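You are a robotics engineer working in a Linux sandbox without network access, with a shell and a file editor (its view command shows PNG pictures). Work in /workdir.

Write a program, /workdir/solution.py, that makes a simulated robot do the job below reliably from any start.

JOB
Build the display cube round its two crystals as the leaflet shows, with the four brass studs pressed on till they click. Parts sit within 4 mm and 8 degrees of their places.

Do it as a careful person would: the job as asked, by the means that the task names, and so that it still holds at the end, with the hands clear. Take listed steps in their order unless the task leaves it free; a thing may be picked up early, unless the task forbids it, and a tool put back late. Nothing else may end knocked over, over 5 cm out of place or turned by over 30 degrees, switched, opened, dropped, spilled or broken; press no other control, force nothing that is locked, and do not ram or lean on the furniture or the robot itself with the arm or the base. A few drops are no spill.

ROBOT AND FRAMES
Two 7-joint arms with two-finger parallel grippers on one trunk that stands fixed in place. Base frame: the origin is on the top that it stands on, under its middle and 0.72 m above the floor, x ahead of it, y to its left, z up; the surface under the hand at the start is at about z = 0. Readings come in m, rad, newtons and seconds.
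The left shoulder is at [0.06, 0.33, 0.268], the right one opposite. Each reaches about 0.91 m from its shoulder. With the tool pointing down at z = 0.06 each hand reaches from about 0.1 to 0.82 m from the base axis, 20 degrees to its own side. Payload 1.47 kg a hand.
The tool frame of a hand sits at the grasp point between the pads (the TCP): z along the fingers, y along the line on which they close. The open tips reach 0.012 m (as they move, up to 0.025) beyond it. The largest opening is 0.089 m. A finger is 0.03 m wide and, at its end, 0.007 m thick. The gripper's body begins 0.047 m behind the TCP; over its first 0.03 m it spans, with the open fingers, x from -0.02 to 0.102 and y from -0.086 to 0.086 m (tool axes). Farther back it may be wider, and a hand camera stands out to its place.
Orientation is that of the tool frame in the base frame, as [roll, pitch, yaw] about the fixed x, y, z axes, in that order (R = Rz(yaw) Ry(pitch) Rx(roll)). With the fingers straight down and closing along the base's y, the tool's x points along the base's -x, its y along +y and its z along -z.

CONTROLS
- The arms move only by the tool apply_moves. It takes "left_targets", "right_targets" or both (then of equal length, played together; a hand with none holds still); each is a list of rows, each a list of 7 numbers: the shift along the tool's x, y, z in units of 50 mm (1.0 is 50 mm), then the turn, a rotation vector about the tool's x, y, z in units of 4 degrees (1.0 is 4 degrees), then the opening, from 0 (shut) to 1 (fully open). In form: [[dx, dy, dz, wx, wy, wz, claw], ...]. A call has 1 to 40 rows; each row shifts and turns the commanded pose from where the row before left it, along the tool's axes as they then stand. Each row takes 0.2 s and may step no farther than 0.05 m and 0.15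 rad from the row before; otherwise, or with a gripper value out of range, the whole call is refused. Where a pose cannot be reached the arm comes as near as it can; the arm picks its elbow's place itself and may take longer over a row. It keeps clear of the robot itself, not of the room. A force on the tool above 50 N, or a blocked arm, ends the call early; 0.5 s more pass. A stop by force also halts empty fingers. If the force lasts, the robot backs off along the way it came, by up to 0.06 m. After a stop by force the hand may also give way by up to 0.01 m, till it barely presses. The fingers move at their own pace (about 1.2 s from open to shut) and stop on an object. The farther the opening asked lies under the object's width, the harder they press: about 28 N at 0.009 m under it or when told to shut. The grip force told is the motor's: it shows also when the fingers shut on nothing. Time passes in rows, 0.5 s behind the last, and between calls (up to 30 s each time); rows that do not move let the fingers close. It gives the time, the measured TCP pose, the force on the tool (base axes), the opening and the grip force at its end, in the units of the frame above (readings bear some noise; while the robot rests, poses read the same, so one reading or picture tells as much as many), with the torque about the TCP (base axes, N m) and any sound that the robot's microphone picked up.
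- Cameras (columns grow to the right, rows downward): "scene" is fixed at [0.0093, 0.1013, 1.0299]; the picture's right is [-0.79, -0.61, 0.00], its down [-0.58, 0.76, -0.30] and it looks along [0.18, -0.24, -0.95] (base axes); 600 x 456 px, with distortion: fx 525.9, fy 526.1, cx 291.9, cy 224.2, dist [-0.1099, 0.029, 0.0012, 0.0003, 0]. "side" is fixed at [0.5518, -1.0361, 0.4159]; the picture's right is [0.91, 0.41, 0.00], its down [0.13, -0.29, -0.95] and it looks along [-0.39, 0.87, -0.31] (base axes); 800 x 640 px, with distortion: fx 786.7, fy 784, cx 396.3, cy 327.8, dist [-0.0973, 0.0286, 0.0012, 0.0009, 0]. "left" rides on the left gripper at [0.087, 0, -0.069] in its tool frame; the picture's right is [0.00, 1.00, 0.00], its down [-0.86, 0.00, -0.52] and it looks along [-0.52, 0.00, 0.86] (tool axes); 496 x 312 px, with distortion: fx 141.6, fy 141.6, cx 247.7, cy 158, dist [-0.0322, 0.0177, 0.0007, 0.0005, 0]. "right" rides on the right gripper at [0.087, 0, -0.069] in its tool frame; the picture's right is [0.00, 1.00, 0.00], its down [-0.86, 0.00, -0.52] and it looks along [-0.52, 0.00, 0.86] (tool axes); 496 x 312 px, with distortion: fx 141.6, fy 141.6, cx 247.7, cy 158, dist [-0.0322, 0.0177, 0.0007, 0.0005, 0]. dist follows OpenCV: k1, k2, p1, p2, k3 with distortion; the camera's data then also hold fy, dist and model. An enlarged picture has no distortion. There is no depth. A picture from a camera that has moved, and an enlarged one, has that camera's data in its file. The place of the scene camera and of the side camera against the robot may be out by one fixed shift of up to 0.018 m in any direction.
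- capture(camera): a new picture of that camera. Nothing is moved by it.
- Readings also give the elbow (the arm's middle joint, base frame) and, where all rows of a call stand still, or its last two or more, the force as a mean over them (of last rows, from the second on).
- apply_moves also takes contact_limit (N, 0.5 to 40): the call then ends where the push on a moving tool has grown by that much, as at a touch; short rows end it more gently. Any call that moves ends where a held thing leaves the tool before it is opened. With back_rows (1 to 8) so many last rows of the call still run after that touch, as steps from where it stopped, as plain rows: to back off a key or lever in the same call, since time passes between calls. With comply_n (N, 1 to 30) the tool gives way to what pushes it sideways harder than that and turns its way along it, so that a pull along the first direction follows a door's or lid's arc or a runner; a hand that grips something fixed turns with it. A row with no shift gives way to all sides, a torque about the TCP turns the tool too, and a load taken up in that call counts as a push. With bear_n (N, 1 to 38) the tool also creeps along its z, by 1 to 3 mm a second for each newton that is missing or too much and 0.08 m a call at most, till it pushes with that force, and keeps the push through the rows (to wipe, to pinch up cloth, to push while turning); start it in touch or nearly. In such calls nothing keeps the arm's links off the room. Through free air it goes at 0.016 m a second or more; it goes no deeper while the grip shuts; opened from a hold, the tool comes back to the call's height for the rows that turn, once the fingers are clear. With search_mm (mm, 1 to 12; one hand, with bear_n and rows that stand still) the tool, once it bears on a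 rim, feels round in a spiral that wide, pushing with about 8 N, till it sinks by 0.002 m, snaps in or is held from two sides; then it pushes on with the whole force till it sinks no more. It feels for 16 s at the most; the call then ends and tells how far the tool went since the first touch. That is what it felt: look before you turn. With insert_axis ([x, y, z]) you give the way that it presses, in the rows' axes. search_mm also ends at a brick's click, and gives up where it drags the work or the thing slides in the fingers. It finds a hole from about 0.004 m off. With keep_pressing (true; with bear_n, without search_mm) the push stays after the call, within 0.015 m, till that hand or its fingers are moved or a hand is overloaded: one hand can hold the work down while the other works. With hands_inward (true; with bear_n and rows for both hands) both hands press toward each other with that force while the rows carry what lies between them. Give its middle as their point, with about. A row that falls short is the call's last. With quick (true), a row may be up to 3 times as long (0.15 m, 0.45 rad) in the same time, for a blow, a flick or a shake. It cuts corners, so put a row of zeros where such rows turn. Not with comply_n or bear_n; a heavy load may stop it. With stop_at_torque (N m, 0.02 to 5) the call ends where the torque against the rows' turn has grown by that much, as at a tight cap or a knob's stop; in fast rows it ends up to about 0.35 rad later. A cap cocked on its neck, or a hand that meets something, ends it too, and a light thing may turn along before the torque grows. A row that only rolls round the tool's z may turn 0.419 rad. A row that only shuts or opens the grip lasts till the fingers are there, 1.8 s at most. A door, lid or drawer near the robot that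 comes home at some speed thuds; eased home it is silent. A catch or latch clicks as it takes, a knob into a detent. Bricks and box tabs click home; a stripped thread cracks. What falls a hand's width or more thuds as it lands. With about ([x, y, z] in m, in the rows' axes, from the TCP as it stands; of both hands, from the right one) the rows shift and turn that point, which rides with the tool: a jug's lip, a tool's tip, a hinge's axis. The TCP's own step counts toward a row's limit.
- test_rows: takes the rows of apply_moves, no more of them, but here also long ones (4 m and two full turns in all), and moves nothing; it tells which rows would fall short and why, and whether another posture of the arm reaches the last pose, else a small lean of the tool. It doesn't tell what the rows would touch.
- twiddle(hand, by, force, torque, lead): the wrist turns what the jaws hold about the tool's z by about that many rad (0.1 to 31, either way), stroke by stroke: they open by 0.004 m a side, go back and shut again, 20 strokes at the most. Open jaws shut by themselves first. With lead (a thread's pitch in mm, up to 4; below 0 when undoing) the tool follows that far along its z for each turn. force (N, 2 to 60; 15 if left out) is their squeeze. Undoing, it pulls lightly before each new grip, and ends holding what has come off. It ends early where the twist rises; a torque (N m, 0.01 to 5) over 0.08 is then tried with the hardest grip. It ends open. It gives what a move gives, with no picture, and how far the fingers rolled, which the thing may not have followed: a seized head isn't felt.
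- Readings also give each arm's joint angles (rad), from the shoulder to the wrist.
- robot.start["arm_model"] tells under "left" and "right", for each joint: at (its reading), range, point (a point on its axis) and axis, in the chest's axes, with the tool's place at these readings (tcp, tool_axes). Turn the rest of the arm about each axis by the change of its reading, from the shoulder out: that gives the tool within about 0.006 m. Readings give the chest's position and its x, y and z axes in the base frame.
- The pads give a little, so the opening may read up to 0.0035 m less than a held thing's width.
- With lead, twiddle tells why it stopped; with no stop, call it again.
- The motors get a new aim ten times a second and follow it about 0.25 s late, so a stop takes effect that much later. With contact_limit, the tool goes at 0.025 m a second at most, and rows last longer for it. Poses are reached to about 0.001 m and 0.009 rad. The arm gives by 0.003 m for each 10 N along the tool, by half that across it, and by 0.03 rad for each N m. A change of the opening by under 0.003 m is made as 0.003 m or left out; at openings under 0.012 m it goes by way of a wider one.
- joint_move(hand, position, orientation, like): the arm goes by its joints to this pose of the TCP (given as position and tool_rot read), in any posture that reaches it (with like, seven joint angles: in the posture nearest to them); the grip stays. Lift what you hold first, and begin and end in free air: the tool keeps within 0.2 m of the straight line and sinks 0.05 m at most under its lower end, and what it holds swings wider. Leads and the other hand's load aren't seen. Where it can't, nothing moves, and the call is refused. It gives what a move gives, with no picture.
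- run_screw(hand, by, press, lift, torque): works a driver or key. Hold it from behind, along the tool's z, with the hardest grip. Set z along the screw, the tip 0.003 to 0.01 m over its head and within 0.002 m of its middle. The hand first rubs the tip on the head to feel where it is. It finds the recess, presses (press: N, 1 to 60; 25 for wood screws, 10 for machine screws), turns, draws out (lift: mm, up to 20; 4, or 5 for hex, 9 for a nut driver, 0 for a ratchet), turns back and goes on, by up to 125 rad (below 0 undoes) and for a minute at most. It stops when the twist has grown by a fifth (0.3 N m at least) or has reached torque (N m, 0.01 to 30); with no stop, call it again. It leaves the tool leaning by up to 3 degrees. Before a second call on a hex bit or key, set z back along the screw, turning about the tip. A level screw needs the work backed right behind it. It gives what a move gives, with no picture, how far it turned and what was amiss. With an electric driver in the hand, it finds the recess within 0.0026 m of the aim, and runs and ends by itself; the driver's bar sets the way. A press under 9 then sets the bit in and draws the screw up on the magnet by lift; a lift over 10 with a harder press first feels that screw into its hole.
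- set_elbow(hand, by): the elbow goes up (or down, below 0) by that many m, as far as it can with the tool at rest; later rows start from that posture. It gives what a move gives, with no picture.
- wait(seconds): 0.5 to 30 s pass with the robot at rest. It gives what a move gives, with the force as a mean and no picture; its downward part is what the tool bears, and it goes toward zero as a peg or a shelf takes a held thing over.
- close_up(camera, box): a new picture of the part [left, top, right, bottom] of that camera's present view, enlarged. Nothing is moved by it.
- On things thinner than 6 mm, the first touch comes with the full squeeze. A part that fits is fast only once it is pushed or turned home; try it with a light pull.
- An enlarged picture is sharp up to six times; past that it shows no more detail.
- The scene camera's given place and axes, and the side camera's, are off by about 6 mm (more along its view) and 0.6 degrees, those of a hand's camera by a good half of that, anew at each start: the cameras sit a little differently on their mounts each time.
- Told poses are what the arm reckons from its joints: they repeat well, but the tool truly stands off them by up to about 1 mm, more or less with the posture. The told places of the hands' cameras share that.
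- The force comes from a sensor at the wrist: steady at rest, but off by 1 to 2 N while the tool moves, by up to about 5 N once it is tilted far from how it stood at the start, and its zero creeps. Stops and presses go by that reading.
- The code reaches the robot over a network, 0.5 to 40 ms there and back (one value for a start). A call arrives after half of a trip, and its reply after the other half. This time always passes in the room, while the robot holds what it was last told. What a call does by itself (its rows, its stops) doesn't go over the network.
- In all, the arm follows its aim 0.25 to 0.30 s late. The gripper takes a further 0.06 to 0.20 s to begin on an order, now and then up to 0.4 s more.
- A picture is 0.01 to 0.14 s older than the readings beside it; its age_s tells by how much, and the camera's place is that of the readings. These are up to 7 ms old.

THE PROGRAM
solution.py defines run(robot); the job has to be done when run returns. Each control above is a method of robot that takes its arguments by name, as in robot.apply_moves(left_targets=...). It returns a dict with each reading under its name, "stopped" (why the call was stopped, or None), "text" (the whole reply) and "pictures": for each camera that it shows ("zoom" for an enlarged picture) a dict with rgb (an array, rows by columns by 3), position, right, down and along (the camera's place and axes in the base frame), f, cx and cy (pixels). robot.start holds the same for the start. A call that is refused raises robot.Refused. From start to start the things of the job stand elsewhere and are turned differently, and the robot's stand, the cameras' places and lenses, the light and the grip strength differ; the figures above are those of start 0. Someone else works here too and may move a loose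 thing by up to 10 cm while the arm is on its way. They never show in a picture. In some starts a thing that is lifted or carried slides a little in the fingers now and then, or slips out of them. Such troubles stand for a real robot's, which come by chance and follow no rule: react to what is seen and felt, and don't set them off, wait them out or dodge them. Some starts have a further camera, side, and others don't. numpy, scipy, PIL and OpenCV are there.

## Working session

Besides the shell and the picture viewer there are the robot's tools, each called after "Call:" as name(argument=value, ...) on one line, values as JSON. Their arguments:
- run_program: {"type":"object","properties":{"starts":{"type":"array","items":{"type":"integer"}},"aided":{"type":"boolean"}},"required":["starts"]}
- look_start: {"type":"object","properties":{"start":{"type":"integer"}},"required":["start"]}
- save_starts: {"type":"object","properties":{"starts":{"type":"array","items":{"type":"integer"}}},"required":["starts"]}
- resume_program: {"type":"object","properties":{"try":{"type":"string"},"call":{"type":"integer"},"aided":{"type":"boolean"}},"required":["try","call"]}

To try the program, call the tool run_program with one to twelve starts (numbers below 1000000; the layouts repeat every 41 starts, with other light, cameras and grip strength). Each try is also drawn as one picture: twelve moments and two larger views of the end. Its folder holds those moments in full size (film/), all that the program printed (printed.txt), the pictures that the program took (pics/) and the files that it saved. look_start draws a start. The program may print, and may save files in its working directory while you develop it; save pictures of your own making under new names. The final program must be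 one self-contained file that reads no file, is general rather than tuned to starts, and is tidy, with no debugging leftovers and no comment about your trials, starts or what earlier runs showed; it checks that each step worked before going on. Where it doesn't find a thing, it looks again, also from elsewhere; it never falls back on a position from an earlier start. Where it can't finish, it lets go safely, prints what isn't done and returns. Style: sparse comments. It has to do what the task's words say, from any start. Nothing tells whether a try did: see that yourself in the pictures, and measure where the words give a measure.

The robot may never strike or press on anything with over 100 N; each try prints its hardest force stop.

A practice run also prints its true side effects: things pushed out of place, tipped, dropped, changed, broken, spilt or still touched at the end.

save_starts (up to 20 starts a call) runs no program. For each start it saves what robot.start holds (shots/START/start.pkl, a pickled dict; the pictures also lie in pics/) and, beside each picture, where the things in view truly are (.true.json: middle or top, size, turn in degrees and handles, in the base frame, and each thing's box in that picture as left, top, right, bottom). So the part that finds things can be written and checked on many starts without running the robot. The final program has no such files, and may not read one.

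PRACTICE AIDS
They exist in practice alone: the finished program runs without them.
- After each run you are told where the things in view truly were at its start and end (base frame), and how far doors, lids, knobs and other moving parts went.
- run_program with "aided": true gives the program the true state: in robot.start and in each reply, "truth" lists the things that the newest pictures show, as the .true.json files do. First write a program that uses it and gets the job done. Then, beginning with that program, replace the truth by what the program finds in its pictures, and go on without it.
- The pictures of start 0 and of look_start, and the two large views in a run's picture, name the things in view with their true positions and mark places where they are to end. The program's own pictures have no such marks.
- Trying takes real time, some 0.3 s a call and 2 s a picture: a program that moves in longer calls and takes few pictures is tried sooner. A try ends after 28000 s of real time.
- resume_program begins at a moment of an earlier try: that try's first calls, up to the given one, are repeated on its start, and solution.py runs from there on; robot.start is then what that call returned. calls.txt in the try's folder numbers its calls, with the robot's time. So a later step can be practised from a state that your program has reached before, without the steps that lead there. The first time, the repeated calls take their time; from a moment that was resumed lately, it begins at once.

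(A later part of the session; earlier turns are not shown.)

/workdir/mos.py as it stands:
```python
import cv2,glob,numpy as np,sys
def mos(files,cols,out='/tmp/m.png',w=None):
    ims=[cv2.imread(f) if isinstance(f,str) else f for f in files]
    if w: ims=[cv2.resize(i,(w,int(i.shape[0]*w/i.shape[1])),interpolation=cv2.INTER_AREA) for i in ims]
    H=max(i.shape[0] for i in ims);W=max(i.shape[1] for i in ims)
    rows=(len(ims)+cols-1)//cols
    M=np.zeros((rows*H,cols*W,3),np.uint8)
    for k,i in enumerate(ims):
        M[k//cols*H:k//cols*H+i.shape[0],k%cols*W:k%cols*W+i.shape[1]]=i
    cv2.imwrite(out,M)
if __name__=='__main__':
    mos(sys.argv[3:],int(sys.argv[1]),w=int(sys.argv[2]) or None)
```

```bash
cd /workdir && python3 mos.py 3 520 runs/048_start178/pics/{101,106,107,113,118,129,132}_zoom.png && sed -n 85,96p runs/048_start178/calls.txt && cat src/hh_find.py
```

```text
85 106.8 s apply_moves
86 106.8 s close_up
87 108.9 s apply_moves
88 110.8 s joint_move
89 112.1 s joint_move
90 112.1 s close_up
91 112.1 s close_up
92 115.0 s apply_moves
93 117.5 s apply_moves
94 120.1 s apply_moves
95 121.3 s joint_move
96 121.3 s close_up


# ---------------------------------------------------------------- looking round

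BIG, PANES, SMALL = (PLINTH, RACK, TOP), (MIRROR, SIDE), (TALL, SQUAT, STUD, CLIP)


class Finder(Mover):
    tours = -1

    def look(self, view, table=None):
        return Look(view, self.blinds(view), table)

    def first_look(self):
        """Finds the leaflet, which marks out the work place."""
        looks = [self.look(View(self.robot.start["pictures"][a.name], a)) for a in self.arms]
        looks.append(self.look(View(self.robot.start["pictures"]["scene"])))
        ahead = norm((GRID[..., :2] - [.3, 0]) / [.4, .8]) < 1
        plinth = scan(PLINTH, looks, ahead, 1)[0][1]
        found = [sweep(SHEET.shape, [look.view for look in looks], pose, (.1, .03), .01, np.radians(range(-8, 9, 2)))
                 for _, pose in scan(SHEET, looks, ahead & (norm(GRID - plinth[:3, 3]) < .6), 3)]
        self.parts.append(Part(SHEET, max(found, key=lambda f: f[0])[1]))

    def in_view(self, view, cells, posture=None):
        """Which of these places on the table the camera shows well."""
        eye = view.T[:3, 3]
        seen = view.inside(view.pixels(cells), 8) & (norm(cells - eye) < 1.6 * eye[2])
        seen &= in_sight(view, cells, self.blinds(view, posture) + [0, 0, 0, .012])
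        for part in self.parts:
            if part.kind.height > .06 and not self.holder(part):
                seen &= ~part.kind.shape.bulk.hides(put(inv(part.pose), cells), put(inv(part.pose), eye))
        return seen

    def next_outlook(self, cells, wanted, used):
        """The arm and posture whose camera shows most of what is wanted, from a place not used yet."""
        sheet, best = self.the(SHEET).pose @ flat(*vec(.045, .04) * [0, 1, -1][self.tours % 3]), (0.0, None, None)
        for arm in self.arms:
            spots = [put(sheet, [x, y, .38]) for x in np.arange(-.3, .5, .13) for y in (-.24, -.36, -.48, -.6)]
            spots = [p for p in spots if .18 < norm(p[:2] - arm.kin.shoulder[:2]) < .56
                     and all(norm(p - eye) > .05 for eye in used)]
            turns = [down(yaw_of(sheet) + k * np.pi / 2, .8) for k in range(4)]
            goals = [frame(p - R @ arm.eye[:3, 3], R) for p in spots for R in turns]
            tried = set()
            for i, q, cost in self.space(arm, .02).postures(goals, arm.q):
                if i not in tried:
                    tried.add(i)
                    gain = wanted @ self.in_view(arm.camera_at(goals[i]), cells, q) / (1.5 + cost)
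                    best = max(best, (gain, arm, q), key=lambda b: b[0])
        return best[1:]

    def look_round(self, near=None):
        """Pictures of the work place from one outlook after another: the whole view and its enlarged parts."""
        x, y = np.meshgrid(np.arange(-.42, .56, .025), np.arange(-.68, -.04, .025))
        cells = put(self.the(SHEET).pose, np.c_[x.ravel(), y.ravel(), np.full(x.size, .005)])
        cells = cells[np.min([distance(b, cells) for b in self.stand + self.the(SHEET).blocks()], 0) > 0]
        wanted, used = np.where(cells[:, 0] > -.02, 1.0, .2), []
        if near is not None:
            wanted *= np.where(norm(cells[:, :2] - near[:2]) < .14, 1, .03)
        for arm in self.arms:
            self.rise(arm)
        self.tours += 1
        for _ in range(9):
            arm, posture = self.next_outlook(cells, wanted, used)
            if arm is None:
                return
            used.append(put(arm.kin.fk(posture), arm.eye[:3, 3]))
            try:
                self.travel(arm, posture)
            except NoWay:
                continue
            whole = self.look(arm.view())
            seen = self.in_view(whole.view, cells)
            uv, size, tiles = whole.view.pixels(cells), whole.view.size * .36, []
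            least = .02 * (wanted @ seen)
            for corner in np.stack(np.meshgrid(*[[0, .32, .64]] * 2), -1).reshape(-1, 2) * whole.view.size:
                inside = seen & ((uv > corner + 2) & (uv < corner + size - 2)).all(1)
                if wanted @ inside > least:
                    tiles.append(self.look(arm.view([*map(float, corner), *map(float, corner + size)]), whole.table))
            around = whole.view.pixels(round_about(np.vstack([cells, cells + .03 * UP]), .015))
            wanted[seen] *= np.where(whole.view.inside(around).reshape(8, -1).all(0), .15, .7)[seen]
            log("outlook", arm.name, mm(whole.view.T), len(tiles), (wanted > .5).sum(), arm.reply["time"])  # DEBUG
            yield whole, tiles

    def work_zone(self, points):
        x, y, _ = np.moveaxis(put(inv(self.the(SHEET).pose), points), -1, 0)
        return (x > -.5) & (x < .58) & (y > -.75) & (y < .06) & (points[..., 0] > -.09)

    def spot_big(self, kind, whole, tiles):
        views = [tile.view for tile in tiles]
        turns = [a + b for a in (-6, -3, 0, 3, 6) for b in range(0, 360, {PLINTH: 180, RACK: 90, TOP: 360}[kind])]
        last = [(.5, p.pose) for p in self.lost if p.kind is kind]
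        for score, pose in scan(kind, [whole], self.work_zone(GRID), 2) + last:
            if score > .25:
                seen = align(kind, views, pose, .036, .004, turns)
                yield seen._replace(merit=seen.merit * np.sqrt(score))

    def spot_panes(self, rack, tiles):
        """The panes that stand in the slots of a rack at this pose."""
        for kind, slot in zip((MIRROR, SIDE, SIDE), SLOTS):
            seen = align(kind, [tile.view for tile in tiles], rack @ slot, .01, .002, (-2, 0, 2))
            if seen.merit > .2:
                yield seen._replace(pose=rack @ slot)

    def spot_small(self, tile):
        view = tile.view
        bare = view.open & (tile.fine(self.work_zone(tile.ground)) > .5)
        for part in self.parts:
            if part.placed or part.kind.base not in SMALL:
                bare &= ~silhouette(view, part.kind.shape.bodies, part.pose, .003)
        for kind, blob, middle in tile.blobs(bare):
            at = view.on_level(middle, .55 * kind.height)[0]
            seen = align(kind, [view], flat(*at[:2]), .008, .001, [0] if kind.round else range(0, 180, 10))
            shape = silhouette(view, kind.shape.solids, seen.pose)
            if shape.any() and bare[shape].mean() > .75 and blob[shape].mean() > .22:
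                yield seen._replace(merit=seen.merit * shape[blob].mean() ** 2)

    def spot_fallen(self, kind, tile):
        """Where this kind may lie, any way up: on the table or on one of the big parts."""
        view = tile.view
        for under in [None] + [p for p in self.parts if p.kind in BIG and not self.holder(p)]:
            if under is None:
                z, bare = 0.0, tile.fine(self.work_zone(tile.ground)) > .5
                covers = [(p.kind.shape.bodies, p.pose) for p in self.parts]
            else:
                z = under.at[2] + SURFACE[under.kind]
                layer = brick(*under.kind.body[0][:2], 0, .015)
                bare = silhouette(view, [layer], moved(under.pose, SURFACE[under.kind] * UP))
                covers = [([s for s in p.kind.shape.solids if s.rings[..., 2].max() > SURFACE.get(p.kind, 0)], p.pose)
                          for p in self.parts]
            for solids, pose in covers:
                bare &= ~silhouette(view, solids, pose, .002)
            bare &= view.open
            for tint, blob, middle in tile.blobs(bare, z) if bare.sum() > 400 else ():
                if tint is kind or {tint, kind} == {STUD, SQUAT}:
                    for form in kind.forms:
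                        at = view.on_level(middle, z + form.height / 2)[0]
                        seen = align(form, [view], flat(*at[:2], 0, z), .008, .002)
                        shape = silhouette(view, form.shape.solids, seen.pose)
                        yield seen._replace(merit=seen.merit * shape[blob].mean() * min(4 * blob[shape].mean(), 1))

    def screens(self, without=None):
        return [(s, p.pose) for p in self.parts if p.placed and p is not without for s in p.kind.shape.solids] + [
            (s, a.T @ a.load.pose) for a in self.arms if a.load and a.load.part is not without
            for s in a.load.part.kind.shape.solids]

    def close_views(self, kind, pose):
        """Enlarged pictures, from two sides, of where such a part may be."""
        points = round_about(put(pose, kind.shape.corners), .025)
        at, back = points.mean(0), .075 + max(kind.radius, kind.height / 2)
        goals = [frame(at - R @ vec(0, 0, back + rise), R) for rise in (0, .05, .11, .17)
                 for tilt in (.1, .45, -.2) for R in [down(yaw, tilt) for yaw in self.yaws(None)]]
        views, screens = [], self.screens()
        for arm in sorted(self.builders, key=lambda a: norm(a.T[:3, 3] - at)):
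            eyes = np.array([put(goal, arm.eye[:3, 3]) for goal in goals])
            usable = np.array([not any(s.hides(put(inv(T), [at]), put(inv(T), eye)) for s, T in screens)
                               for eye in eyes])
            space = Space(arm, self.obstacles(), MAX_GAP, margin=.012, other=self.resting(arm.other))
            while len(views) < 2:
                for view in views:
                    usable &= norm(unit(eyes - at) - unit(view.T[:3, 3] - at)) > .55
                found = [(cost + .012 * i, q) for i, q, cost in space.postures(goals, arm.q) if usable[i]]
                if not found:
                    break
                self.send(arm, min(found, key=lambda f: f[0])[1])
                views.append(arm.zoom(points))
        return views

    def examine(self, kind, pose):
        """Looks closely for a part that rests near pose, any way up; tells whether it is there."""
        views, screens = self.close_views(kind, pose), self.screens()
        if not views:
            return False
        if kind is TOP:
            found = [align(TOP, views, moved(pose, rise * UP), .03, .003, range(-20, 21, 2), screens)
                     for rise in (0, .007, .014)]
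            start, give = max(found, key=lambda s: s.merit).pose, (.004, .004, .004, .08, .08, .04)
            pose, quality = fit(TOP.shape, views, start, give, (.006, .004, .002, .001), screens)
            found = [Sighting(quality - .2, TOP, pose)]
        else:
            found = [align_in_each(form, views, pose, None if kind in SMALL else [0], screens) for form in kind.forms]
        merit, form, pose = max(found, key=lambda s: s.merit * (1 if s.kind.lean else .75))
        log("  examine", kind.name, [(round(np.degrees(s.kind.lean)), round(float(s.merit), 2)) for s in found], mm(pose), terr(form, pose))  # DEBUG
        [snap("examine " + kind.name, view, (form.shape, pose)) for view in views]  # DEBUG
        there = merit > .3 and all(norm(pose[:3, 3] - p.at) > .012 for p in self.every(kind))
        self.parts += [Part(form, pose)] * int(there)
        return there

    def search(self, kind, outlooks):
        """Examines each spot where the pictures may show such a small part, till none is missing."""
        tried = [p.at for p in self.parts if p.kind.base in SMALL]
        for _, tiles in outlooks:
            keep("look_%d" % max(a.reply["time"] for a in self.arms), [_, *tiles])  # DEBUG
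            guesses = [guess for tile in tiles for guess in self.spot_fallen(kind, tile)]
            for merit, _, pose in sorted(guesses, key=lambda s: -s.merit):
                if merit > .2 and all(norm(pose[:3, 3] - at) > .016 for at in tried):
                    log("  guess", round(merit, 2), round(np.degrees(_.lean)), mm(pose), terr(_, pose))  # DEBUG
                    tried.append(pose[:3, 3])
                    if self.examine(kind, pose) and not self.missing([kind]):
                        return

    def without_glass(self, view):
        """Shuts the leaflet and the panes that are accounted for out of a picture."""
        for part in self.parts:
            if part.kind.base in (*PANES, TOP, SHEET):
                view.open &= ~silhouette(view, part.kind.shape.bodies, part.pose, .003)
        return view

    def search_lying(self, view, near):
        """Examines the spot where this picture may show a fallen side pane."""
        score, pose = seek_lying([self.without_glass(view)], near, .2, self.rng)
        log("  guess lying", round(score, 2), mm(pose))  # DEBUG
        views = [self.without_glass(v) for v in self.close_views(LYING, pose)] if score > .65 else []
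        if views:
            _, pose = seek_lying(views, put(pose, PANE_HEIGHT / 2 * UP), .03, self.rng)
            pose, quality = fit(LYING.shape, views, pose, [.004] * 3 + [.06] * 3, (.005, .003, .002, .001))
            log("  examine lying", round(_, 2), round(quality, 2), mm(pose), terr(LYING, pose), put(pose, LYING.shape.corners)[:, 2].min().round(4))  # DEBUG
            [snap("examine lying", v, (LYING.shape, pose)) for v in views]  # DEBUG
            standing = flat(*pose[:2, 3], yaw_of(pose), min((0, RACK_FLOOR, FLOOR), key=lambda z: abs(z - pose[2, 3])))
            if quality > .5:
                self.parts.append(Part(LYING, pose) if lean_of(pose) > .12 else Part(SIDE, standing))

    def missing(self, kinds):
        return [kind for kind in kinds if len(self.every(kind)) < kind.count]

    def adopt(self, sightings, least):
        """Takes the best sightings for parts, as long as they are short of the kit and stand free."""
        for merit, kind, pose in sorted(sightings, key=lambda s: -s.merit):
            log("   seen", kind.name, round(merit, 2), mm(pose)) if merit > .12 and self.lost and kind is self.lost[0].kind else 0  # DEBUG
            rivals = [p for p in self.parts if (p.kind.base in SMALL) == (kind in SMALL)]
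            gaps = [.04 if kind not in SMALL else .028 if p.kind is kind else .018 for p in rivals]
            free = all(norm(pose[:3, 3] - p.at) > gap for p, gap in zip(rivals, gaps))
            if merit > least and free and self.missing([kind]):
                self.parts.append(Part(kind, pose))

    def renew_rack(self, outlooks):
        """Finds the rack together with the panes that are still in it."""
        out = sum(p.placed or p.kind is LYING or bool(self.holder(p)) for p in self.parts if p.kind.base in PANES)
        found = []
        for whole, tiles in outlooks:
            for rack in self.spot_big(RACK, whole, tiles):
                panes = list(self.spot_panes(rack.pose, tiles))
                found += [(rack.merit + sum(p.merit for p in panes), [rack, *panes])] * (len(panes) + out == len(SLOTS))
        if found:
            self.parts = [p for p in self.parts if p.placed or self.holder(p) or p.kind not in (RACK, *PANES)]
            self.parts += [Part(s.kind, s.pose) for s in max(found, key=lambda f: f[0])[1]]

    def recognise(self, outlooks, fresh):
        """Adds the missing parts that these pictures show."""
        self.adopt([s for kind in self.missing((PLINTH, TOP)) for o in fresh for s in self.spot_big(kind, *o)], .18)
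        if self.missing(PANES):
            self.renew_rack(fresh)
        if self.missing(SMALL) and not self.missing(BIG):
            self.adopt([s for _, tiles in outlooks for tile in tiles for s in self.spot_small(tile)], .28)

    def survey(self, kinds, tour, outlooks):
        """Goes on with the tour, keeping its pictures; tells whether all parts of these kinds are then found."""
        while self.missing(kinds) and (outlook := next(tour, None)):
            outlooks.append(outlook)
            keep("look_%d" % self.arms[0].other.reply["time"] + "_%d" % self.arms[0].reply["time"], [outlook[0], *outlook[1]]) if self.lost or len(outlooks) > 4 else 0  # DEBUG
            self.recognise(outlooks, [outlook])
            if self.lost and self.missing([SIDE]):
                self.search_lying(outlook[0].view, self.lost[0].at)
        return not self.missing(kinds)

    def review(self, outlooks):
        """Goes through the pictures again, now that the cameras' mounts are known."""
        sheet, known = self.the(SHEET), self.parts
        views = [tile.view for _, tiles in outlooks for tile in tiles]
        pose, quality = fit(SHEET.shape, views, sheet.pose, (.01, .01, 1e-5, 1e-5, 1e-5, .02), (.015, .01, .006))
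        log("leaflet", mm(sheet.pose), mm(pose), quality)  # DEBUG
        sheet.pose = pose if quality > .5 else sheet.pose
        self.parts = [sheet, self.the(PLINTH)]
        self.recognise(outlooks, outlooks)
        if self.missing(BIG + PANES):
            self.parts = [p for p in known if p.kind not in SMALL]
            self.recognise(outlooks, [])

    def look_for(self, kind, near=None):
        for near in (near, near, None):
            if kind in SMALL:
                self.search(kind, self.look_round(near))
            else:
                self.survey([kind], self.look_round(near), [])
            if not self.missing([kind]):
                return
        raise Trouble(f"can't find the {kind.name}")

    def find_again(self, hints):
        """Finds the first of the lost parts, trying these poses before looking round."""
        part, kind = self.lost[0], self.lost[0].kind.base
        self.parts = [p for p in self.parts if p is not part]
        for arm in self.arms:
            self.rise(arm)
        if not any(self.examine(kind, pose) for pose in hints):
            self.look_for(kind, part.at)
        if kind is PLINTH:
            found = self.the(PLINTH)
            self.parts[self.parts.index(found)] = part
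            self.shift(part, found.pose)
        del self.lost[0]

    def prepare(self):
        self.first_look()
        for _ in range(4):
            self.parts, self.builders = [self.the(SHEET)], []
            tour, outlooks = self.look_round(), []
            if not self.survey(BIG + PANES, tour, outlooks):
                continue
            log("surveyed", *[p.kind.name[:2] + terr(p.kind, p.pose)[:-3] for p in self.parts])  # DEBUG
            try:
                for arm in self.arms:
                    self.calibrate(arm)
            except (Lost, NoWay):
                log("LOST", __import__("sys").exc_info()[1])  # DEBUG
                continue
            self.review(outlooks)
            self.survey(SMALL, tour, outlooks)
            for kind in self.missing(SMALL):
                self.search(kind, outlooks)
            log("reviewed", *[p.kind.name[:2] + terr(p.kind, p.pose)[:-3] for p in self.parts])  # DEBUG
            return
        raise Trouble("the plinth, the rack and the panes can't all be made out")
```

View /tmp/m.png

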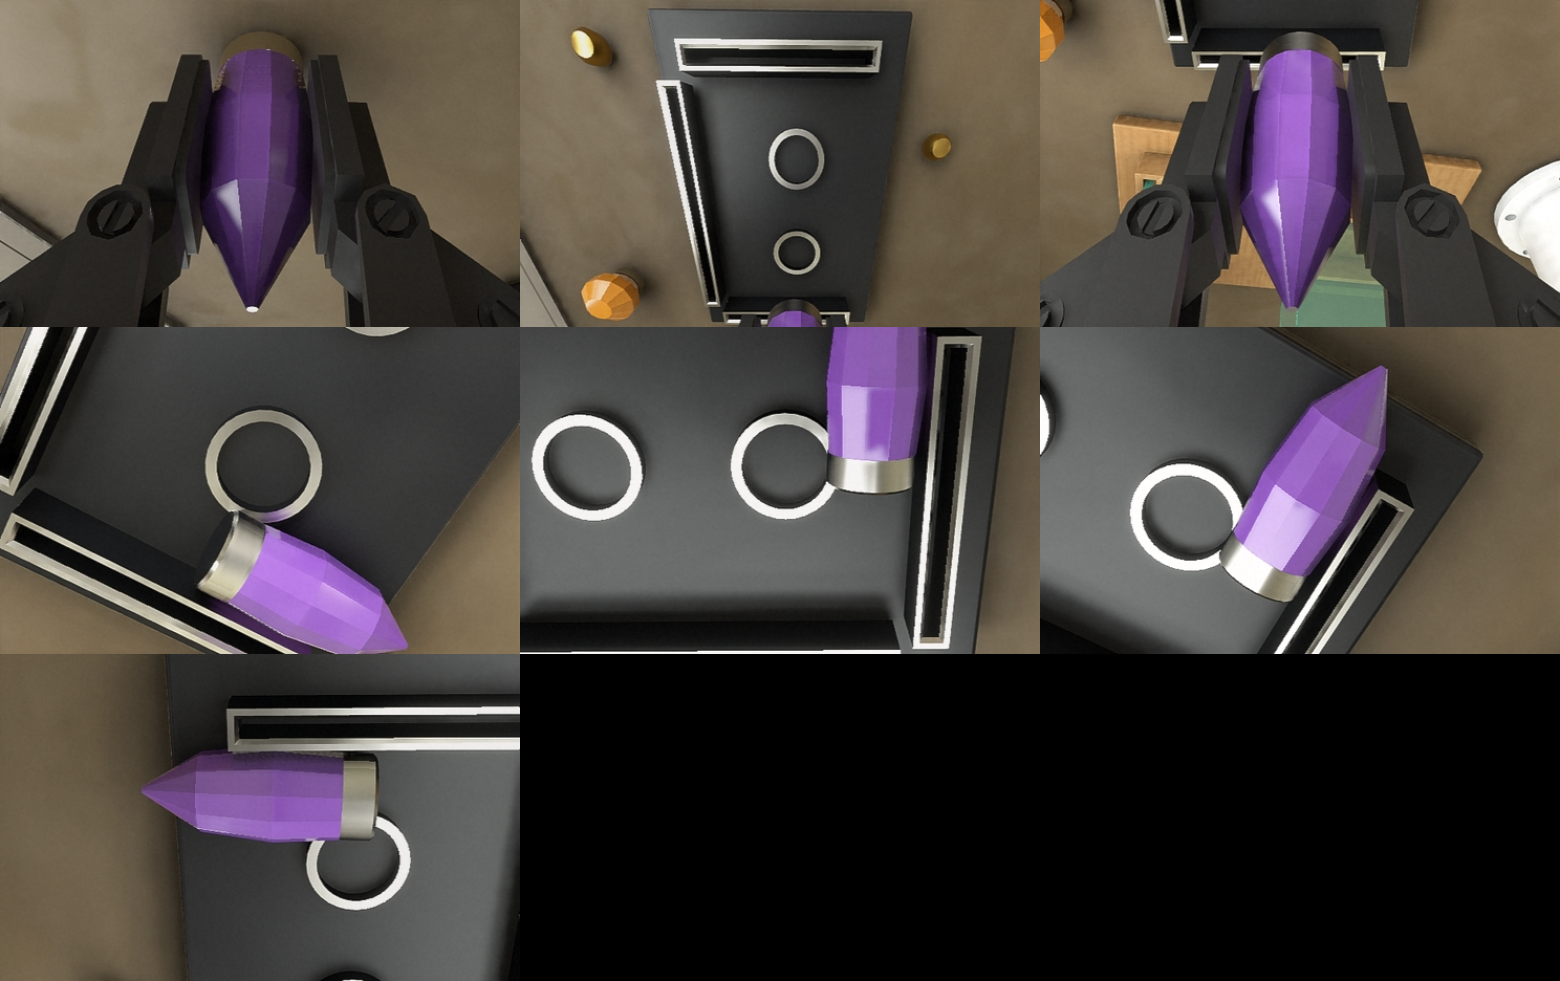

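```bash
cd /workdir && cat src/c_arm.py src/h_move.py
```

```text
JOINT_STIFFNESS = 950.0
TOOL_GIVE = vec(.00015, .00015, .0003)


class Arm:
    def __init__(self, robot, name):
        self.robot, self.name = robot, name
        self.kin = Kinematics(name, robot.start)
        self.other = self.stand = self.guard = self.load = None
        self.mount, self.bias = np.zeros(6), np.zeros(3)
        self.shunned, self.barred, self.heard = [], [], ""  # postures and grips that have failed
        self.read(robot.start)
        self.aim = self.T
        self.claw = self.gap / MAX_GAP
        self.lens = robot.start["pictures"][name]
        self.eye = inv(self.T) @ View(self.lens).T

    def read(self, reply):
        def get(key):
            return np.array(reply[f"{self.name}_{key}"], float)

        self.T = frame(get("position") - self.bias, Rotation.from_euler("xyz", get("tool_rot")).as_matrix())
        self.q, self.force, self.gap = get("joint angles"), get("force"), float(get("finger_gap"))
        self.torque, self.reply = get("ft_torque"), reply
        return self.listen(reply)

    def listen(self, reply):
        self.heard += "".join(line for line in reply["text"].lower().splitlines() if line.startswith("heard"))
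        [log("   ", line) for line in reply["text"].splitlines() if line.startswith("heard")]  # DEBUG
        return reply

    def allows(self, poses):
        """Which of these poses of the tool are unlike the ones that have failed."""
        allowed = np.ones(len(poses), bool)
        for T in self.barred:
            allowed &= (norm((poses - T)[:, :3, 3]) > .012) | (norm(rotvec(poses[:, :3, :3] @ T[:3, :3].T)) > .22)
        return allowed

    def twist_about(self, point):
        return self.torque + np.cross(self.T[:3, 3] - point, self.force)

    def stands(self, posture):
        return norm(np.diff(self.kin.balls([self.q, posture])[0][:, LINK > 2], axis=0)).max() < .05

    def body(self, q=None):
        """The arm and its gripper as balls: x, y, z, radius."""
        centres, T = self.kin.balls(self.q if q is None else q)
        grip = hand_balls(self.gap)
        return np.vstack([np.c_[centres[0], LINK_BALLS[:, 4]],
                          np.c_[put(T[0], grip[:, :3]), grip[:, 3]][grip[:, 3] > .008]])

    def rows(self, rows, **options):
        return self.read(self.robot.apply_moves(**{self.name + "_targets": rows}, **options))

    def steer(self, goal, step, rest=0, **options):
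        start = self.aim
        n = int(max(norm(goal[:3, 3] - start[:3, 3]) / step, norm(turn_between(start, goal)) / .1)) + 1
        n = min(n, 40 - rest)
        poses = [between(start, goal, k / n) for k in range(n + 1)] + [goal] * rest
        rows = [[*((inv(a) @ b)[:3, 3] / .05), *(turn_between(a, b) / np.radians(4)), self.claw]
                for a, b in zip(poses, poses[1:])]
        self.aim = self.unloaded(self.T, self.force) if self.rows(rows, **options)["stopped"] else goal

    def glide(self, goal, step=.02, **options):
        """A straight move; tells whether it ran to its end."""
        self.steer(goal, step, **options)
        return self.arrived(goal)

    def settle(self, goal):
        """A short move in free air that makes good what it misses its goal by."""
        if self.glide(goal, step=.006) and norm((self.T - goal)[:2, 3]) < .0009:
            return
        self.aim = self.T
        self.glide(goal, step=.006)

    def arrived(self, goal):
        there = norm(self.T[:3, 3] - goal[:3, 3]) < .002 + .0004 * norm(self.force)
        there = there and norm(turn_between(self.T, goal)) < .03 and not self.reply["stopped"]
        self.aim = goal if there else self.T
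        return there

    def swing(self, path, space):
        """Follows joint-space waypoints in pieces short enough to be nearly straight; tells whether it arrived."""
        for a, b in zip(path, path[1:]):
            for n in range(1, 12):
                q = np.linspace(a, b, 2 * n + 1)
                p = self.kin.fk(q)[:, :3, 3]
                bulge = norm(p[1::2] - (p[:-1:2] + p[2::2]) / 2).max()
                if bulge < .025 and (np.abs(b - a) < n * vec(1, 1, 1, 1, 1, 1, 2.2)).all():
                    break
            if not all(self.take_posture(posture, space) for posture in q[2::2]):
                return False
        return True

    def take_posture(self, posture, space, halvings=2):
        goal = self.kin.fk(posture)
        try:
            self.read(self.robot.joint_move(
                hand=self.name, position=goal[:3, 3].tolist(), like=posture.tolist(),
                orientation=Rotation.from_matrix(goal[:3, :3]).as_euler("xyz").tolist()))
        except self.robot.Refused:
            log("REFUSED", __import__("sys").exc_info()[1], self.q, posture)  # DEBUG
            if space.slide(self.q, goal) is None:
                halves = ((self.q + posture) / 2, posture)
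                return halvings > 0 and all(self.take_posture(q, space, halvings - 1) for q in halves)
            self.glide(moved(goal, -self.bias))
        log("SWING OFF", self.reply["stopped"], posture, self.q) if not (self.arrived(moved(goal, -self.bias)) and self.stands(posture)) else 0  # DEBUG
        return self.arrived(moved(goal, -self.bias)) and self.stands(posture)

    def grip(self, gap):
        self.claw = float(np.clip(gap / MAX_GAP, 0, 1))
        if self.rows([[0] * 6 + [self.claw]] * 2)["stopped"]:
            self.aim = self.T

    def unloaded(self, T, force):
        """The aim at which the springy arm stands at T while it bears this force."""
        poses = self.kin.fk(self.q + np.vstack([np.zeros(7), 1e-4 * np.eye(7)]))
        J = np.hstack([poses[1:, :3, 3] - poses[0, :3, 3], rotvec(poses[1:, :3, :3] @ poses[0, :3, :3].T)]) / 1e-4
        give = J.T @ J[:, :3] @ force / JOINT_STIFFNESS
        give[:3] += T[:3, :3] @ (TOOL_GIVE * (force @ T[:3, :3]))
        return frame(T[:3, 3] - give[:3], rot(-give[3:]) @ T[:3, :3])

    def press(self, pose, force):
        """Bears straight down with about this force, over pose and at the height that the hand has reached."""
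        self.steer(self.unloaded(moved(pose, (self.T[2, 3] - pose[2, 3]) * UP), force * UP), .002, 2)

    def bear_down(self, pose, force, unburdened):
        """Presses till the hand sinks no farther, and gives way a little to what pushes it sideways."""
        aside = np.zeros(3)
        for _ in range(32):
            height = self.T[2, 3]
            self.press(moved(pose, aside), force)
            push, borne = (self.force - unburdened) * [1, 1, 0], (self.force - unburdened)[2]
            log("    bear", np.round((self.T[:3, 3] - pose[:3, 3]) * 1e3, 1), np.round(self.force - unburdened, 1))  # DEBUG
            if norm(push) > 1 and norm(aside) < .002:
                aside += min(.0003 * norm(push), .0007) * unit(push)
            elif height - self.T[2, 3] < .0005 and borne > force / 2:
                break
        return moved(pose, aside)

    def feel_in(self, force):
        self.rows([[0] * 6 + [self.claw]] * 8, bear_n=force, insert_axis=(-self.T[2, :3]).tolist(), search_mm=3)
        self.aim = self.unloaded(self.T, self.force)

    def wipe(self, goal, force):
        """Presses down, and goes on pressing on the way to goal."""
        self.steer(goal, .003, bear_n=force, insert_axis=(-self.T[2, :3]).tolist())
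        self.aim = self.unloaded(self.T, self.force)

    def holding(self):
        return -.004 < self.gap - self.load.way.grip.width < .003 and self.gap > .0015

    def view(self, box=None):
        if box is None:
            return View(self.listen(self.robot.capture(camera=self.name))["pictures"][self.name], self)
        return View(self.listen(self.robot.close_up(camera=self.name, box=box))["pictures"]["zoom"], self)

    def camera_at(self, T):
        """What the camera would see with the tool at T, without a picture."""
        view = View(self.lens, self)
        view.told, view.tool = T @ self.eye, T
        return view

    def zoom(self, points):
        """An enlarged picture that holds all the points."""
        return self.view(self.camera_at(self.T).box_round(points))


# ---------------------------------------------------------------- moving about

class Mover(Bench):
    def space(self, arm, margin):
        load = None
        if arm.load:
            load = arm.load.part.kind.balls()
            load[:, :3] = put(arm.load.pose, load[:, :3])
        return Space(arm, self.obstacles(arm.load and arm.load.part), load=load, margin=margin)

    def confirm_hold(self, arm):
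        if arm.load and not arm.holding():
            part, arm.load = arm.load.part, None
            part.pose = flat(*arm.T[:2, 3])
            log("  DROPPED", part.kind.name, mm(arm.T), arm.reply["stopped"])  # DEBUG
            raise Dropped(part)

    def travel(self, arm, posture):
        """Takes the arm, with what it holds, to this posture by a clear route."""
        for _ in range(4):
            path = (self.space(arm, .012).route(arm.q, posture, self.rng)
                    or self.space(arm, .006).route(arm.q, posture, self.rng))
            if path is None:
                break
            mishap(self, arm, path)  # DEBUG
            there = arm.swing(path, self.space(arm, .006))
            self.confirm_hold(arm)
            if there:
                return
        arm.shunned.append(posture)
        raise NoWay(f"the {arm.name} arm finds no way")

    def rise(self, arm):
        """Takes the hand straight up from among the things, as far as that is clear."""
        for height in (.2, .16, .12):
            goal = moved(arm.T, (height - arm.T[2, 3]) * UP)
            if height > arm.T[2, 3] + .01 and self.space(arm, 0).slide(arm.q, goal) is not None:
                arm.glide(goal)
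                return

    def make_room(self, arm):
        rest = self.resting(arm.other)
        if np.abs(arm.other.q - rest).max() > .2:
            if Space(arm.other, []).room(rest)[0] < .01:
                self.travel(arm, self.resting(arm))
            self.travel(arm.other, rest)

    def send(self, arm, posture, gap=MAX_GAP):
        """Takes an empty hand to a posture; first its fingers are set, where nothing is in their way."""
        self.make_room(arm)
        swept = np.vstack([hand_balls(g) for g in np.linspace(arm.gap, gap, 7)])
        if Space.apart(put(arm.T, swept[None, :, :3]), swept[:, 3], self.obstacles())[0] < .004:
            self.rise(arm)
        if abs(gap - arm.claw * MAX_GAP) > .0005:
            arm.grip(gap)
        self.travel(arm, posture)

    def stations(self, arm):
        """Postures from which the camera sees the plinth from all round, from near and far."""
        space = Space(arm, self.obstacles(), MAX_GAP, margin=.012, other=self.resting(arm.other))
        near, over, far = (0, vec(.05, 0, .085)), (.6, vec(0, 0, .15)), (.3, vec(-.05, 0, .29))
        chosen = []
        for k, first in enumerate((near, over, far, near, over, near, far, over)):
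            goals = [frame(self.the(PLINTH).at + (RIM + rise) * UP - R @ back, R)
                     for tilt, back in (first, near, over) for rise in (0, .04)
                     for R in [down(k * np.pi / 4 + d, tilt) for d in (0, .3, -.3)]]
            found = space.postures(goals, chosen[-1] if chosen else arm.q)
            chosen += [min(found, key=lambda f: f[2] + .1 * f[0])[1]] if found else []
        return chosen

    def calibrate(self, arm):
        """Finds how the hand's camera sits on its mount, by looking at the plinth from several sides."""
        plinth = self.the(PLINTH)
        stations = self.stations(arm)
        if len(stations) < 4:
            return
        sights, known, height = [], plinth.pose, 0.0
        for k, posture in enumerate(sorted(stations, key=lambda q: q[6])):
            self.send(arm, posture)
            view = arm.zoom(round_about(plinth.corners(), .012))
            pose, quality = seek_plinth(view, moved(plinth.pose, height * UP))
            snap("cal", view, (PLINTH.shape, pose))  # DEBUG
            log("cal", arm.name, mm(pose), round(quality, 2))  # DEBUG
            if quality > .7:
                sights.append((view, match(PLINTH.shape, view, pose, .001)))
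                plinth.pose, height = flat(*pose[:2, 3], yaw_of(pose)), pose[2, 3]
            elif k > len(sights) or len(stations) == 4:
                raise Lost(plinth)
        spread = vec(.004, .004, .006, .008, .008, .008, .01, .01, .001, .002, .002, .05)

        def errors(x):
            pose, mount = plinth.pose @ nudge(x[6:] * spread[6:]), nudge(x[:6] * spread[:6])
            return np.concatenate([.3 * x] + [.3 * misfit(v, pose, m, v.told @ mount) for v, m in sights])

        best = least_squares(errors, np.zeros(12), loss="soft_l1", f_scale=.5)
        log("mount", best.x * spread * 1e3, np.median(np.abs(best.fun)) / .3, np.percentile(np.abs(best.fun), 90) / .3)  # DEBUG
        if np.percentile(np.abs(best.fun), 85) > .3 * 1.6:
            raise Lost(plinth)
        arm.mount = best.x[:6] * spread[:6]
        seen = plinth.pose @ nudge(best.x[6:] * spread[6:])
        shift = seen[:3, 3] - known[:3, 3]
        if not self.builders or norm(shift) > .005:
            shift[:2] = 0
        arm.bias = arm.bias + shift
        arm.T, arm.aim = moved(arm.T, -shift), moved(arm.aim, -shift)
        plinth.pose = flat(*(seen[:3, 3] - shift)[:2], yaw_of(seen))
        log("bias", arm.bias * 1e3, mm(plinth.pose))  # DEBUG
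        self.builders.append(arm)
```

```bash
cd /workdir && cat src/b_plan.py | sed -n 1,150p; cat ly3.py ly12.py; cat ed.py; cat lg.sh ev.sh
```

```text
def tip_of(gap):
    """How far the finger tips reach past the TCP."""
    return np.sqrt(.055 ** 2 - (gap / 2 - .009) ** 2) - .030


def fingertip(R, gap=0.0):
    """The lowest place on the fingers' ends, in the frame of a tool that is turned by R."""
    return vec(*-vec(.0135, .006) * np.sign(R[2, :2]) * (np.abs(R[2, :2]) > .1), tip_of(gap))


def hand_balls(gap):
    tip, half = tip_of(gap), gap / 2
    wide = gap / MAX_GAP
    elbow = vec(.046 + .031 * wide, -.047 - .025 * wide ** 2)
    balls = [[.086, 0, -.079, .021], [.058, 0, -.102, .012], [-.04, 0, -.103, .026], [0, 0, -.15, .043]]
    for s in (-1, 1):
        balls += [[x, s * (half + .0035), tip - .0038, .0038] for x in (-.012, -.004, .004, .012)]
        balls += [[x, s * (half + .0085), tip - z, .0085] for x in (-.007, .007) for z in (.016, .03, .044)]
        balls += [[0, s * elbow[0], elbow[1], .013],
                  [0, s * (elbow[0] + half + .012) / 2, (elbow[1] + tip - .047) / 2, .013],
                  [0, s * .017, -.112, .04], [.008, s * .025, -.07, .028], [-.008, s * .025, -.07, .028]]
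    return vec(*balls)


def block(T, centre, size, round_=0.0):
    """An obstacle: a box with its upright edges rounded."""
    return inv(T @ frame(centre)), vec(*size) / 2, round_


def drum(T, z0, z1, radius):
    return block(T, (0, 0, (z0 + z1) / 2), (2 * radius, 2 * radius, z1 - z0), radius)


def distance(obstacle, points):
    back, half, r = obstacle
    d = np.abs(put(back, points)) - half
    x, y = d[..., 0] + r, d[..., 1] + r
    side = np.hypot(np.maximum(x, 0), np.maximum(y, 0)) + np.minimum(np.maximum(x, y), 0) - r
    z = d[..., 2]
    return np.hypot(np.maximum(side, 0), np.maximum(z, 0)) + np.minimum(np.maximum(side, z), 0)


def stand_blocks(shoulders):
    blocks = [drum(frame(), 0, .047, .049), drum(frame(), 0, .09, .04),
              block(frame(), (-.008, 0, .1), (.17, .054, .026), .005),
              drum(frame((.006, 0, .1), rot([0, -.22, 0])), 0, .8, .023),
              block(frame(), (-.13, 0, .8), (.16, .2, .16))]
    for x, y, _ in shoulders:
        blocks += [drum(flat(x, y), 0, .17, .048), drum(flat(x, y), 0, .013, .064),
                   block(flat(x, y), (-.06, 0, .03), (.07, .055, .04))]
    return blocks


def guard_balls(shoulders):
    """The zones round the arms' feet that the robot itself won't let a hand into."""
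    return np.vstack([vec([.017, 0, .06, .07], [.009, 0, .13, .061], [.005, 0, .16, .061], [.003, 0, .19, .064])
                      + [x, y, 0, 0] for x, y, _ in shoulders])


# ---------------------------------------------------------------- motion

MAX_GAP = .0888
JOINT_MARGIN = .16


class Space:
    """What one arm has to keep clear of, at one moment."""

    def __init__(self, arm, things, gap=None, load=None, margin=.004, other=None, alone=False):
        self.kin, self.things, self.margin = arm.kin, things, margin
        self.stand, self.guard, self.shunned = arm.stand, arm.guard, arm.shunned
        self.hand = hand_balls(arm.gap if gap is None else gap)
        self.fingers = len(self.hand)
        if load is not None:
            self.hand = np.vstack([self.hand, load])
        self.other = vec([0, 0, 9, 0]) if alone else arm.other.body(other)

    def hand_points(self, T):
        return np.einsum("nij,kj->nki", T[:, :3, :3], self.hand[:, :3]) + T[:, None, :3, 3]

    @staticmethod
    def apart(points, radii, blocks):
        room = np.full(len(points), 1.0)
        low, high = points.min((0, 1)), points.max((0, 1))
        for b in blocks:
            if distance(b, (low + high) / 2) < norm(high - low) / 2 + .12:
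                room = np.minimum(room, (distance(b, points) - radii).min(1))
        return room

    def hand_room(self, T):
        """Clearance of the gripper and its load beyond the margin; below 0 is too close."""
        points, r = self.hand_points(T), self.hand[:, 3]
        spare = np.where(r > .01, .004, 0) + self.margin
        floor = (points[..., 2] - r - np.where(r > .01, .008, 0))[:, :self.fingers].min(1)
        if self.margin > .005:
            floor = np.minimum(floor, (points[..., 2] - r).min(1) - self.margin)
        guarded = norm(points[:, :self.fingers, None] - self.guard[:, :3]) - self.guard[:, 3] - r[:self.fingers, None]
        return np.minimum.reduce([self.apart(points, r + spare, self.things),
                                  self.apart(points, r + spare + .001, self.stand),
                                  guarded.min((1, 2)) - min(self.margin, .006) + .0015,
                                  np.where(floor > 0, 1, floor)])

    def room(self, q):
        q = np.atleast_2d(q)
        links, T = self.kin.balls(q)
        r = LINK_BALLS[:, 4]
        big = self.hand[:, 3] > .008
        moving = np.concatenate([links, self.hand_points(T)[:, big]], 1)
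        size = np.r_[r, self.hand[big, 3]]
        index = np.r_[LINK, np.full(big.sum(), 7)]
        arm = LINK >= 2
        rooms = [self.hand_room(T), links[:, arm, 2].min(1) - .08,
                 self.apart(links[:, arm], r[arm] + .012, self.things),
                 self.apart(links[:, arm], r[arm] + .008, self.stand),
                 (norm(moving[:, :, None] - self.other[:, :3]) - size[:, None] - self.other[:, 3]).min((1, 2)) - .028]
        for near, far in ((LINK <= 2, index >= 5), (LINK == 1, index == 4), ((LINK == 3) | (LINK == 4), index == 7)):
            gaps = norm(links[:, near, None] - moving[:, None, far]) - r[near, None] - size[far]
            rooms.append(gaps.min((1, 2)) - .021)
        return np.minimum.reduce(rooms)

    def postures(self, goals, now):
        """For each goal, clear postures that reach it: (goal's index, posture, cost), cheapest first."""
        if not len(goals):
            return []
        kin = self.kin
        seeds, owner = [], []
        for i, T in enumerate(goals):
            x, y, _ = (put(T, [0, 0, -.24]) - kin.shoulder) * kin.mirror
            heading, reach = np.arctan2(y, x), np.hypot(x, y)
            lean, bend = np.interp(reach, [.1, .4, .7], [-.6, .1, 1.1]), np.interp(reach, [.1, .4, .7], [2.8, 2.1, .7])
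            trials = [[heading - s, lean, s, bend, 0, 1.2, 0] for s in (0, .7, -.7)]
            trials += [[heading - s * .6, .9, s * 1.7, bend, -s * .9, 1.5, 0] for s in (1, -1)]
            seeds += trials + [now]
            owner += [i] * (len(trials) + 1)
        seeds, owner = np.array(seeds), np.array(owner)
        goals = np.array(goals)[owner]
        seeds[:, 0] = np.clip(wrap(seeds[:, 0]), -2.8, 2.8)
        rel = kin.fk(seeds)[:, :3, :3].transpose(0, 2, 1) @ goals[:, :3, :3]
        roll = np.arctan2(rel[:, 1, 0] - rel[:, 0, 1], rel[:, 0, 0] + rel[:, 1, 1])
        seeds[:, 6] = np.clip(wrap(seeds[:, 6] + roll * kin.mirror[1]), -2.8, 2.8)
        q, ok = kin.ik(goals, seeds, slack=JOINT_MARGIN)
        ok &= (q[:, 3] > .5) & (q[:, 3] < 2.8)
        ok &= (np.abs(q[:, 2]) < 2.4) & (np.abs(q[:, 4]) < 2.2) & (np.abs(q[:, 5]) > .15)
        for posture in self.shunned:
            ok &= np.abs(q - posture).max(1) > .3
        q, owner = q[ok], owner[ok]
        if not len(q):
            return []
from off import *
import glob,re,pickle
def case(run,n,second=False):
    s=int(run.split('start')[1]); b=bench(s%41,Job)
    for a in b.arms: a.q=b.resting(a)
    pl=places(b); v=sv(run,n); pose=v.poses[0]
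    for k,T in pl[:3]:
        p=b.every(k)[0]; p.pose,p.placed=T,True
    sides=sorted(b.every(SIDE),key=lambda p:norm(p.at-pl[3][1][:3,3]))
    sides[0].kind,sides[0].pose=LYING,pose
    if second: sides[1].pose,sides[1].placed=pl[3][1],True
    return b,sides[0],pl[4 if second else 3][1]
CASES=[('035_start148',48),('035_start53',57),('035_start3',43),('035_start3',56),('035_start9',43)]
if __name__=='__main__':
  for run,n in CASES:
    b,p,T=case(run,n,True); print(run,mm(p.pose))
    for tilt in LYING.tilts:
        o=[]
        for a in b.arms:
            things=b.obstacles(p,-1); tools=np.array([p.pose@grasp(TABS,y,tilt) for y in (0,np.pi)])
            sp=Space(a,things,MAX_GAP,margin=.0015,other=b.resting(a.other)); k=np.argmin(tools[:,2,2])
            hr=sp.hand_room(tools)[k]
            pts=sp.hand_points(tools)[k]; d=np.array([distance(t,pts)-sp.hand[:,3] for t in things]); i,j=np.unravel_index(d.argmin(),d.shape)
            if not o: o.append('room %.1f ball %s %s thing %s floor %.1f'%(hr*1e3,j,(sp.hand[j]*1e3).round(),(things[i][1]*2e3).round(),(pts[:,2]-sp.hand[:,3]).min()*1e3))
            o.append('%s post %d place %s'%(a.name[0],len(sp.postures(tools[[k]],a.q)),bool(b.way(a,p,T,TABS,[0,np.pi],tilt,TIGHT))))
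        print('  %.2f'%tilt,*o)
from ly7 import *
from multiprocessing import Pool
CASES+=[('039_start3',50),('039_start53',55),('039_start53',62),('039_start148',48),('039_start3',70)]+[(r,int(sorted(glob.glob('runs/%s/s*examine_lying.jpg'%r))[k].split('/s')[-1][:3])) for r,k in (('046_start3',0),('046_start9',0),('046_start9',6),('046_start9',-1),('046_start53',0))]
def go(c):
    run,n=c
    b,p,T=case(run,n,run=='035_start3' and n==56); t0=time.time(); b.builders=b.arms; o=''
    for k in range(2):
      try:
        _,w,spot=b.plan([p],T); o+='%s tilt %.2f tab %.3f %s'%(w.arm.name,w.tilt,w.grip.tab,'direct' if spot is None else 'rack'); break
      except OutOfReach:
        d=b.drag_plan(p); o+='drag %s '%((d[-1]-p.pose)[:2,3]*1e3).round() if d else 'NONE'
        if not d: break
        p.pose=d[-1]
    return run,n,o,round(time.time()-t0)
with Pool(2) as P:
    for r in P.imap(go,CASES): print(*r,flush=True)
def sub(f,a,b,c=1):
    f='/workdir/src/'+{'A':'c_arm','B':'b_plan','K':'a_kin','V':'d_view','P':'e_parts','W':'f_world','S':'g_see','M':'h_move','F':'hh_find','J':'i_job','D':'dbg'}[f]+'.py'
    s=open(f).read(); assert s.count(a)>=1,(f,a); assert c==0 or s.count(a)==c,(f,a,s.count(a)); open(f,'w').write(s.replace(a,b))
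K,B,A,V,P,W,S,M,F,J,D='KBAVPWSMFJD'
#!/bin/bash
sed -E 's/: the force on the tool changed.*//; s/stopped in row ([0-9]+) \((left|right) hand\)/stop\1/; s/-0\.0\b/0/g; s/\b0\.0\b/0/g; s/ +/ /g; s/\[ /[/g' /workdir/runs/$1/log.txt | cut -c1-${W:-170}
#!/bin/bash
# events of a run
W=${W:-150} /workdir/lg.sh $1 | grep -E "INJECT|DROPPED|LOST|TROUBLE|TRUTH|examine|shove|stood|MISSED|felt|^pick.*(relay|[1-9][0-9]+ (left|right))|guess" | awk '{if ($0!=p) print; p=$0}'
```

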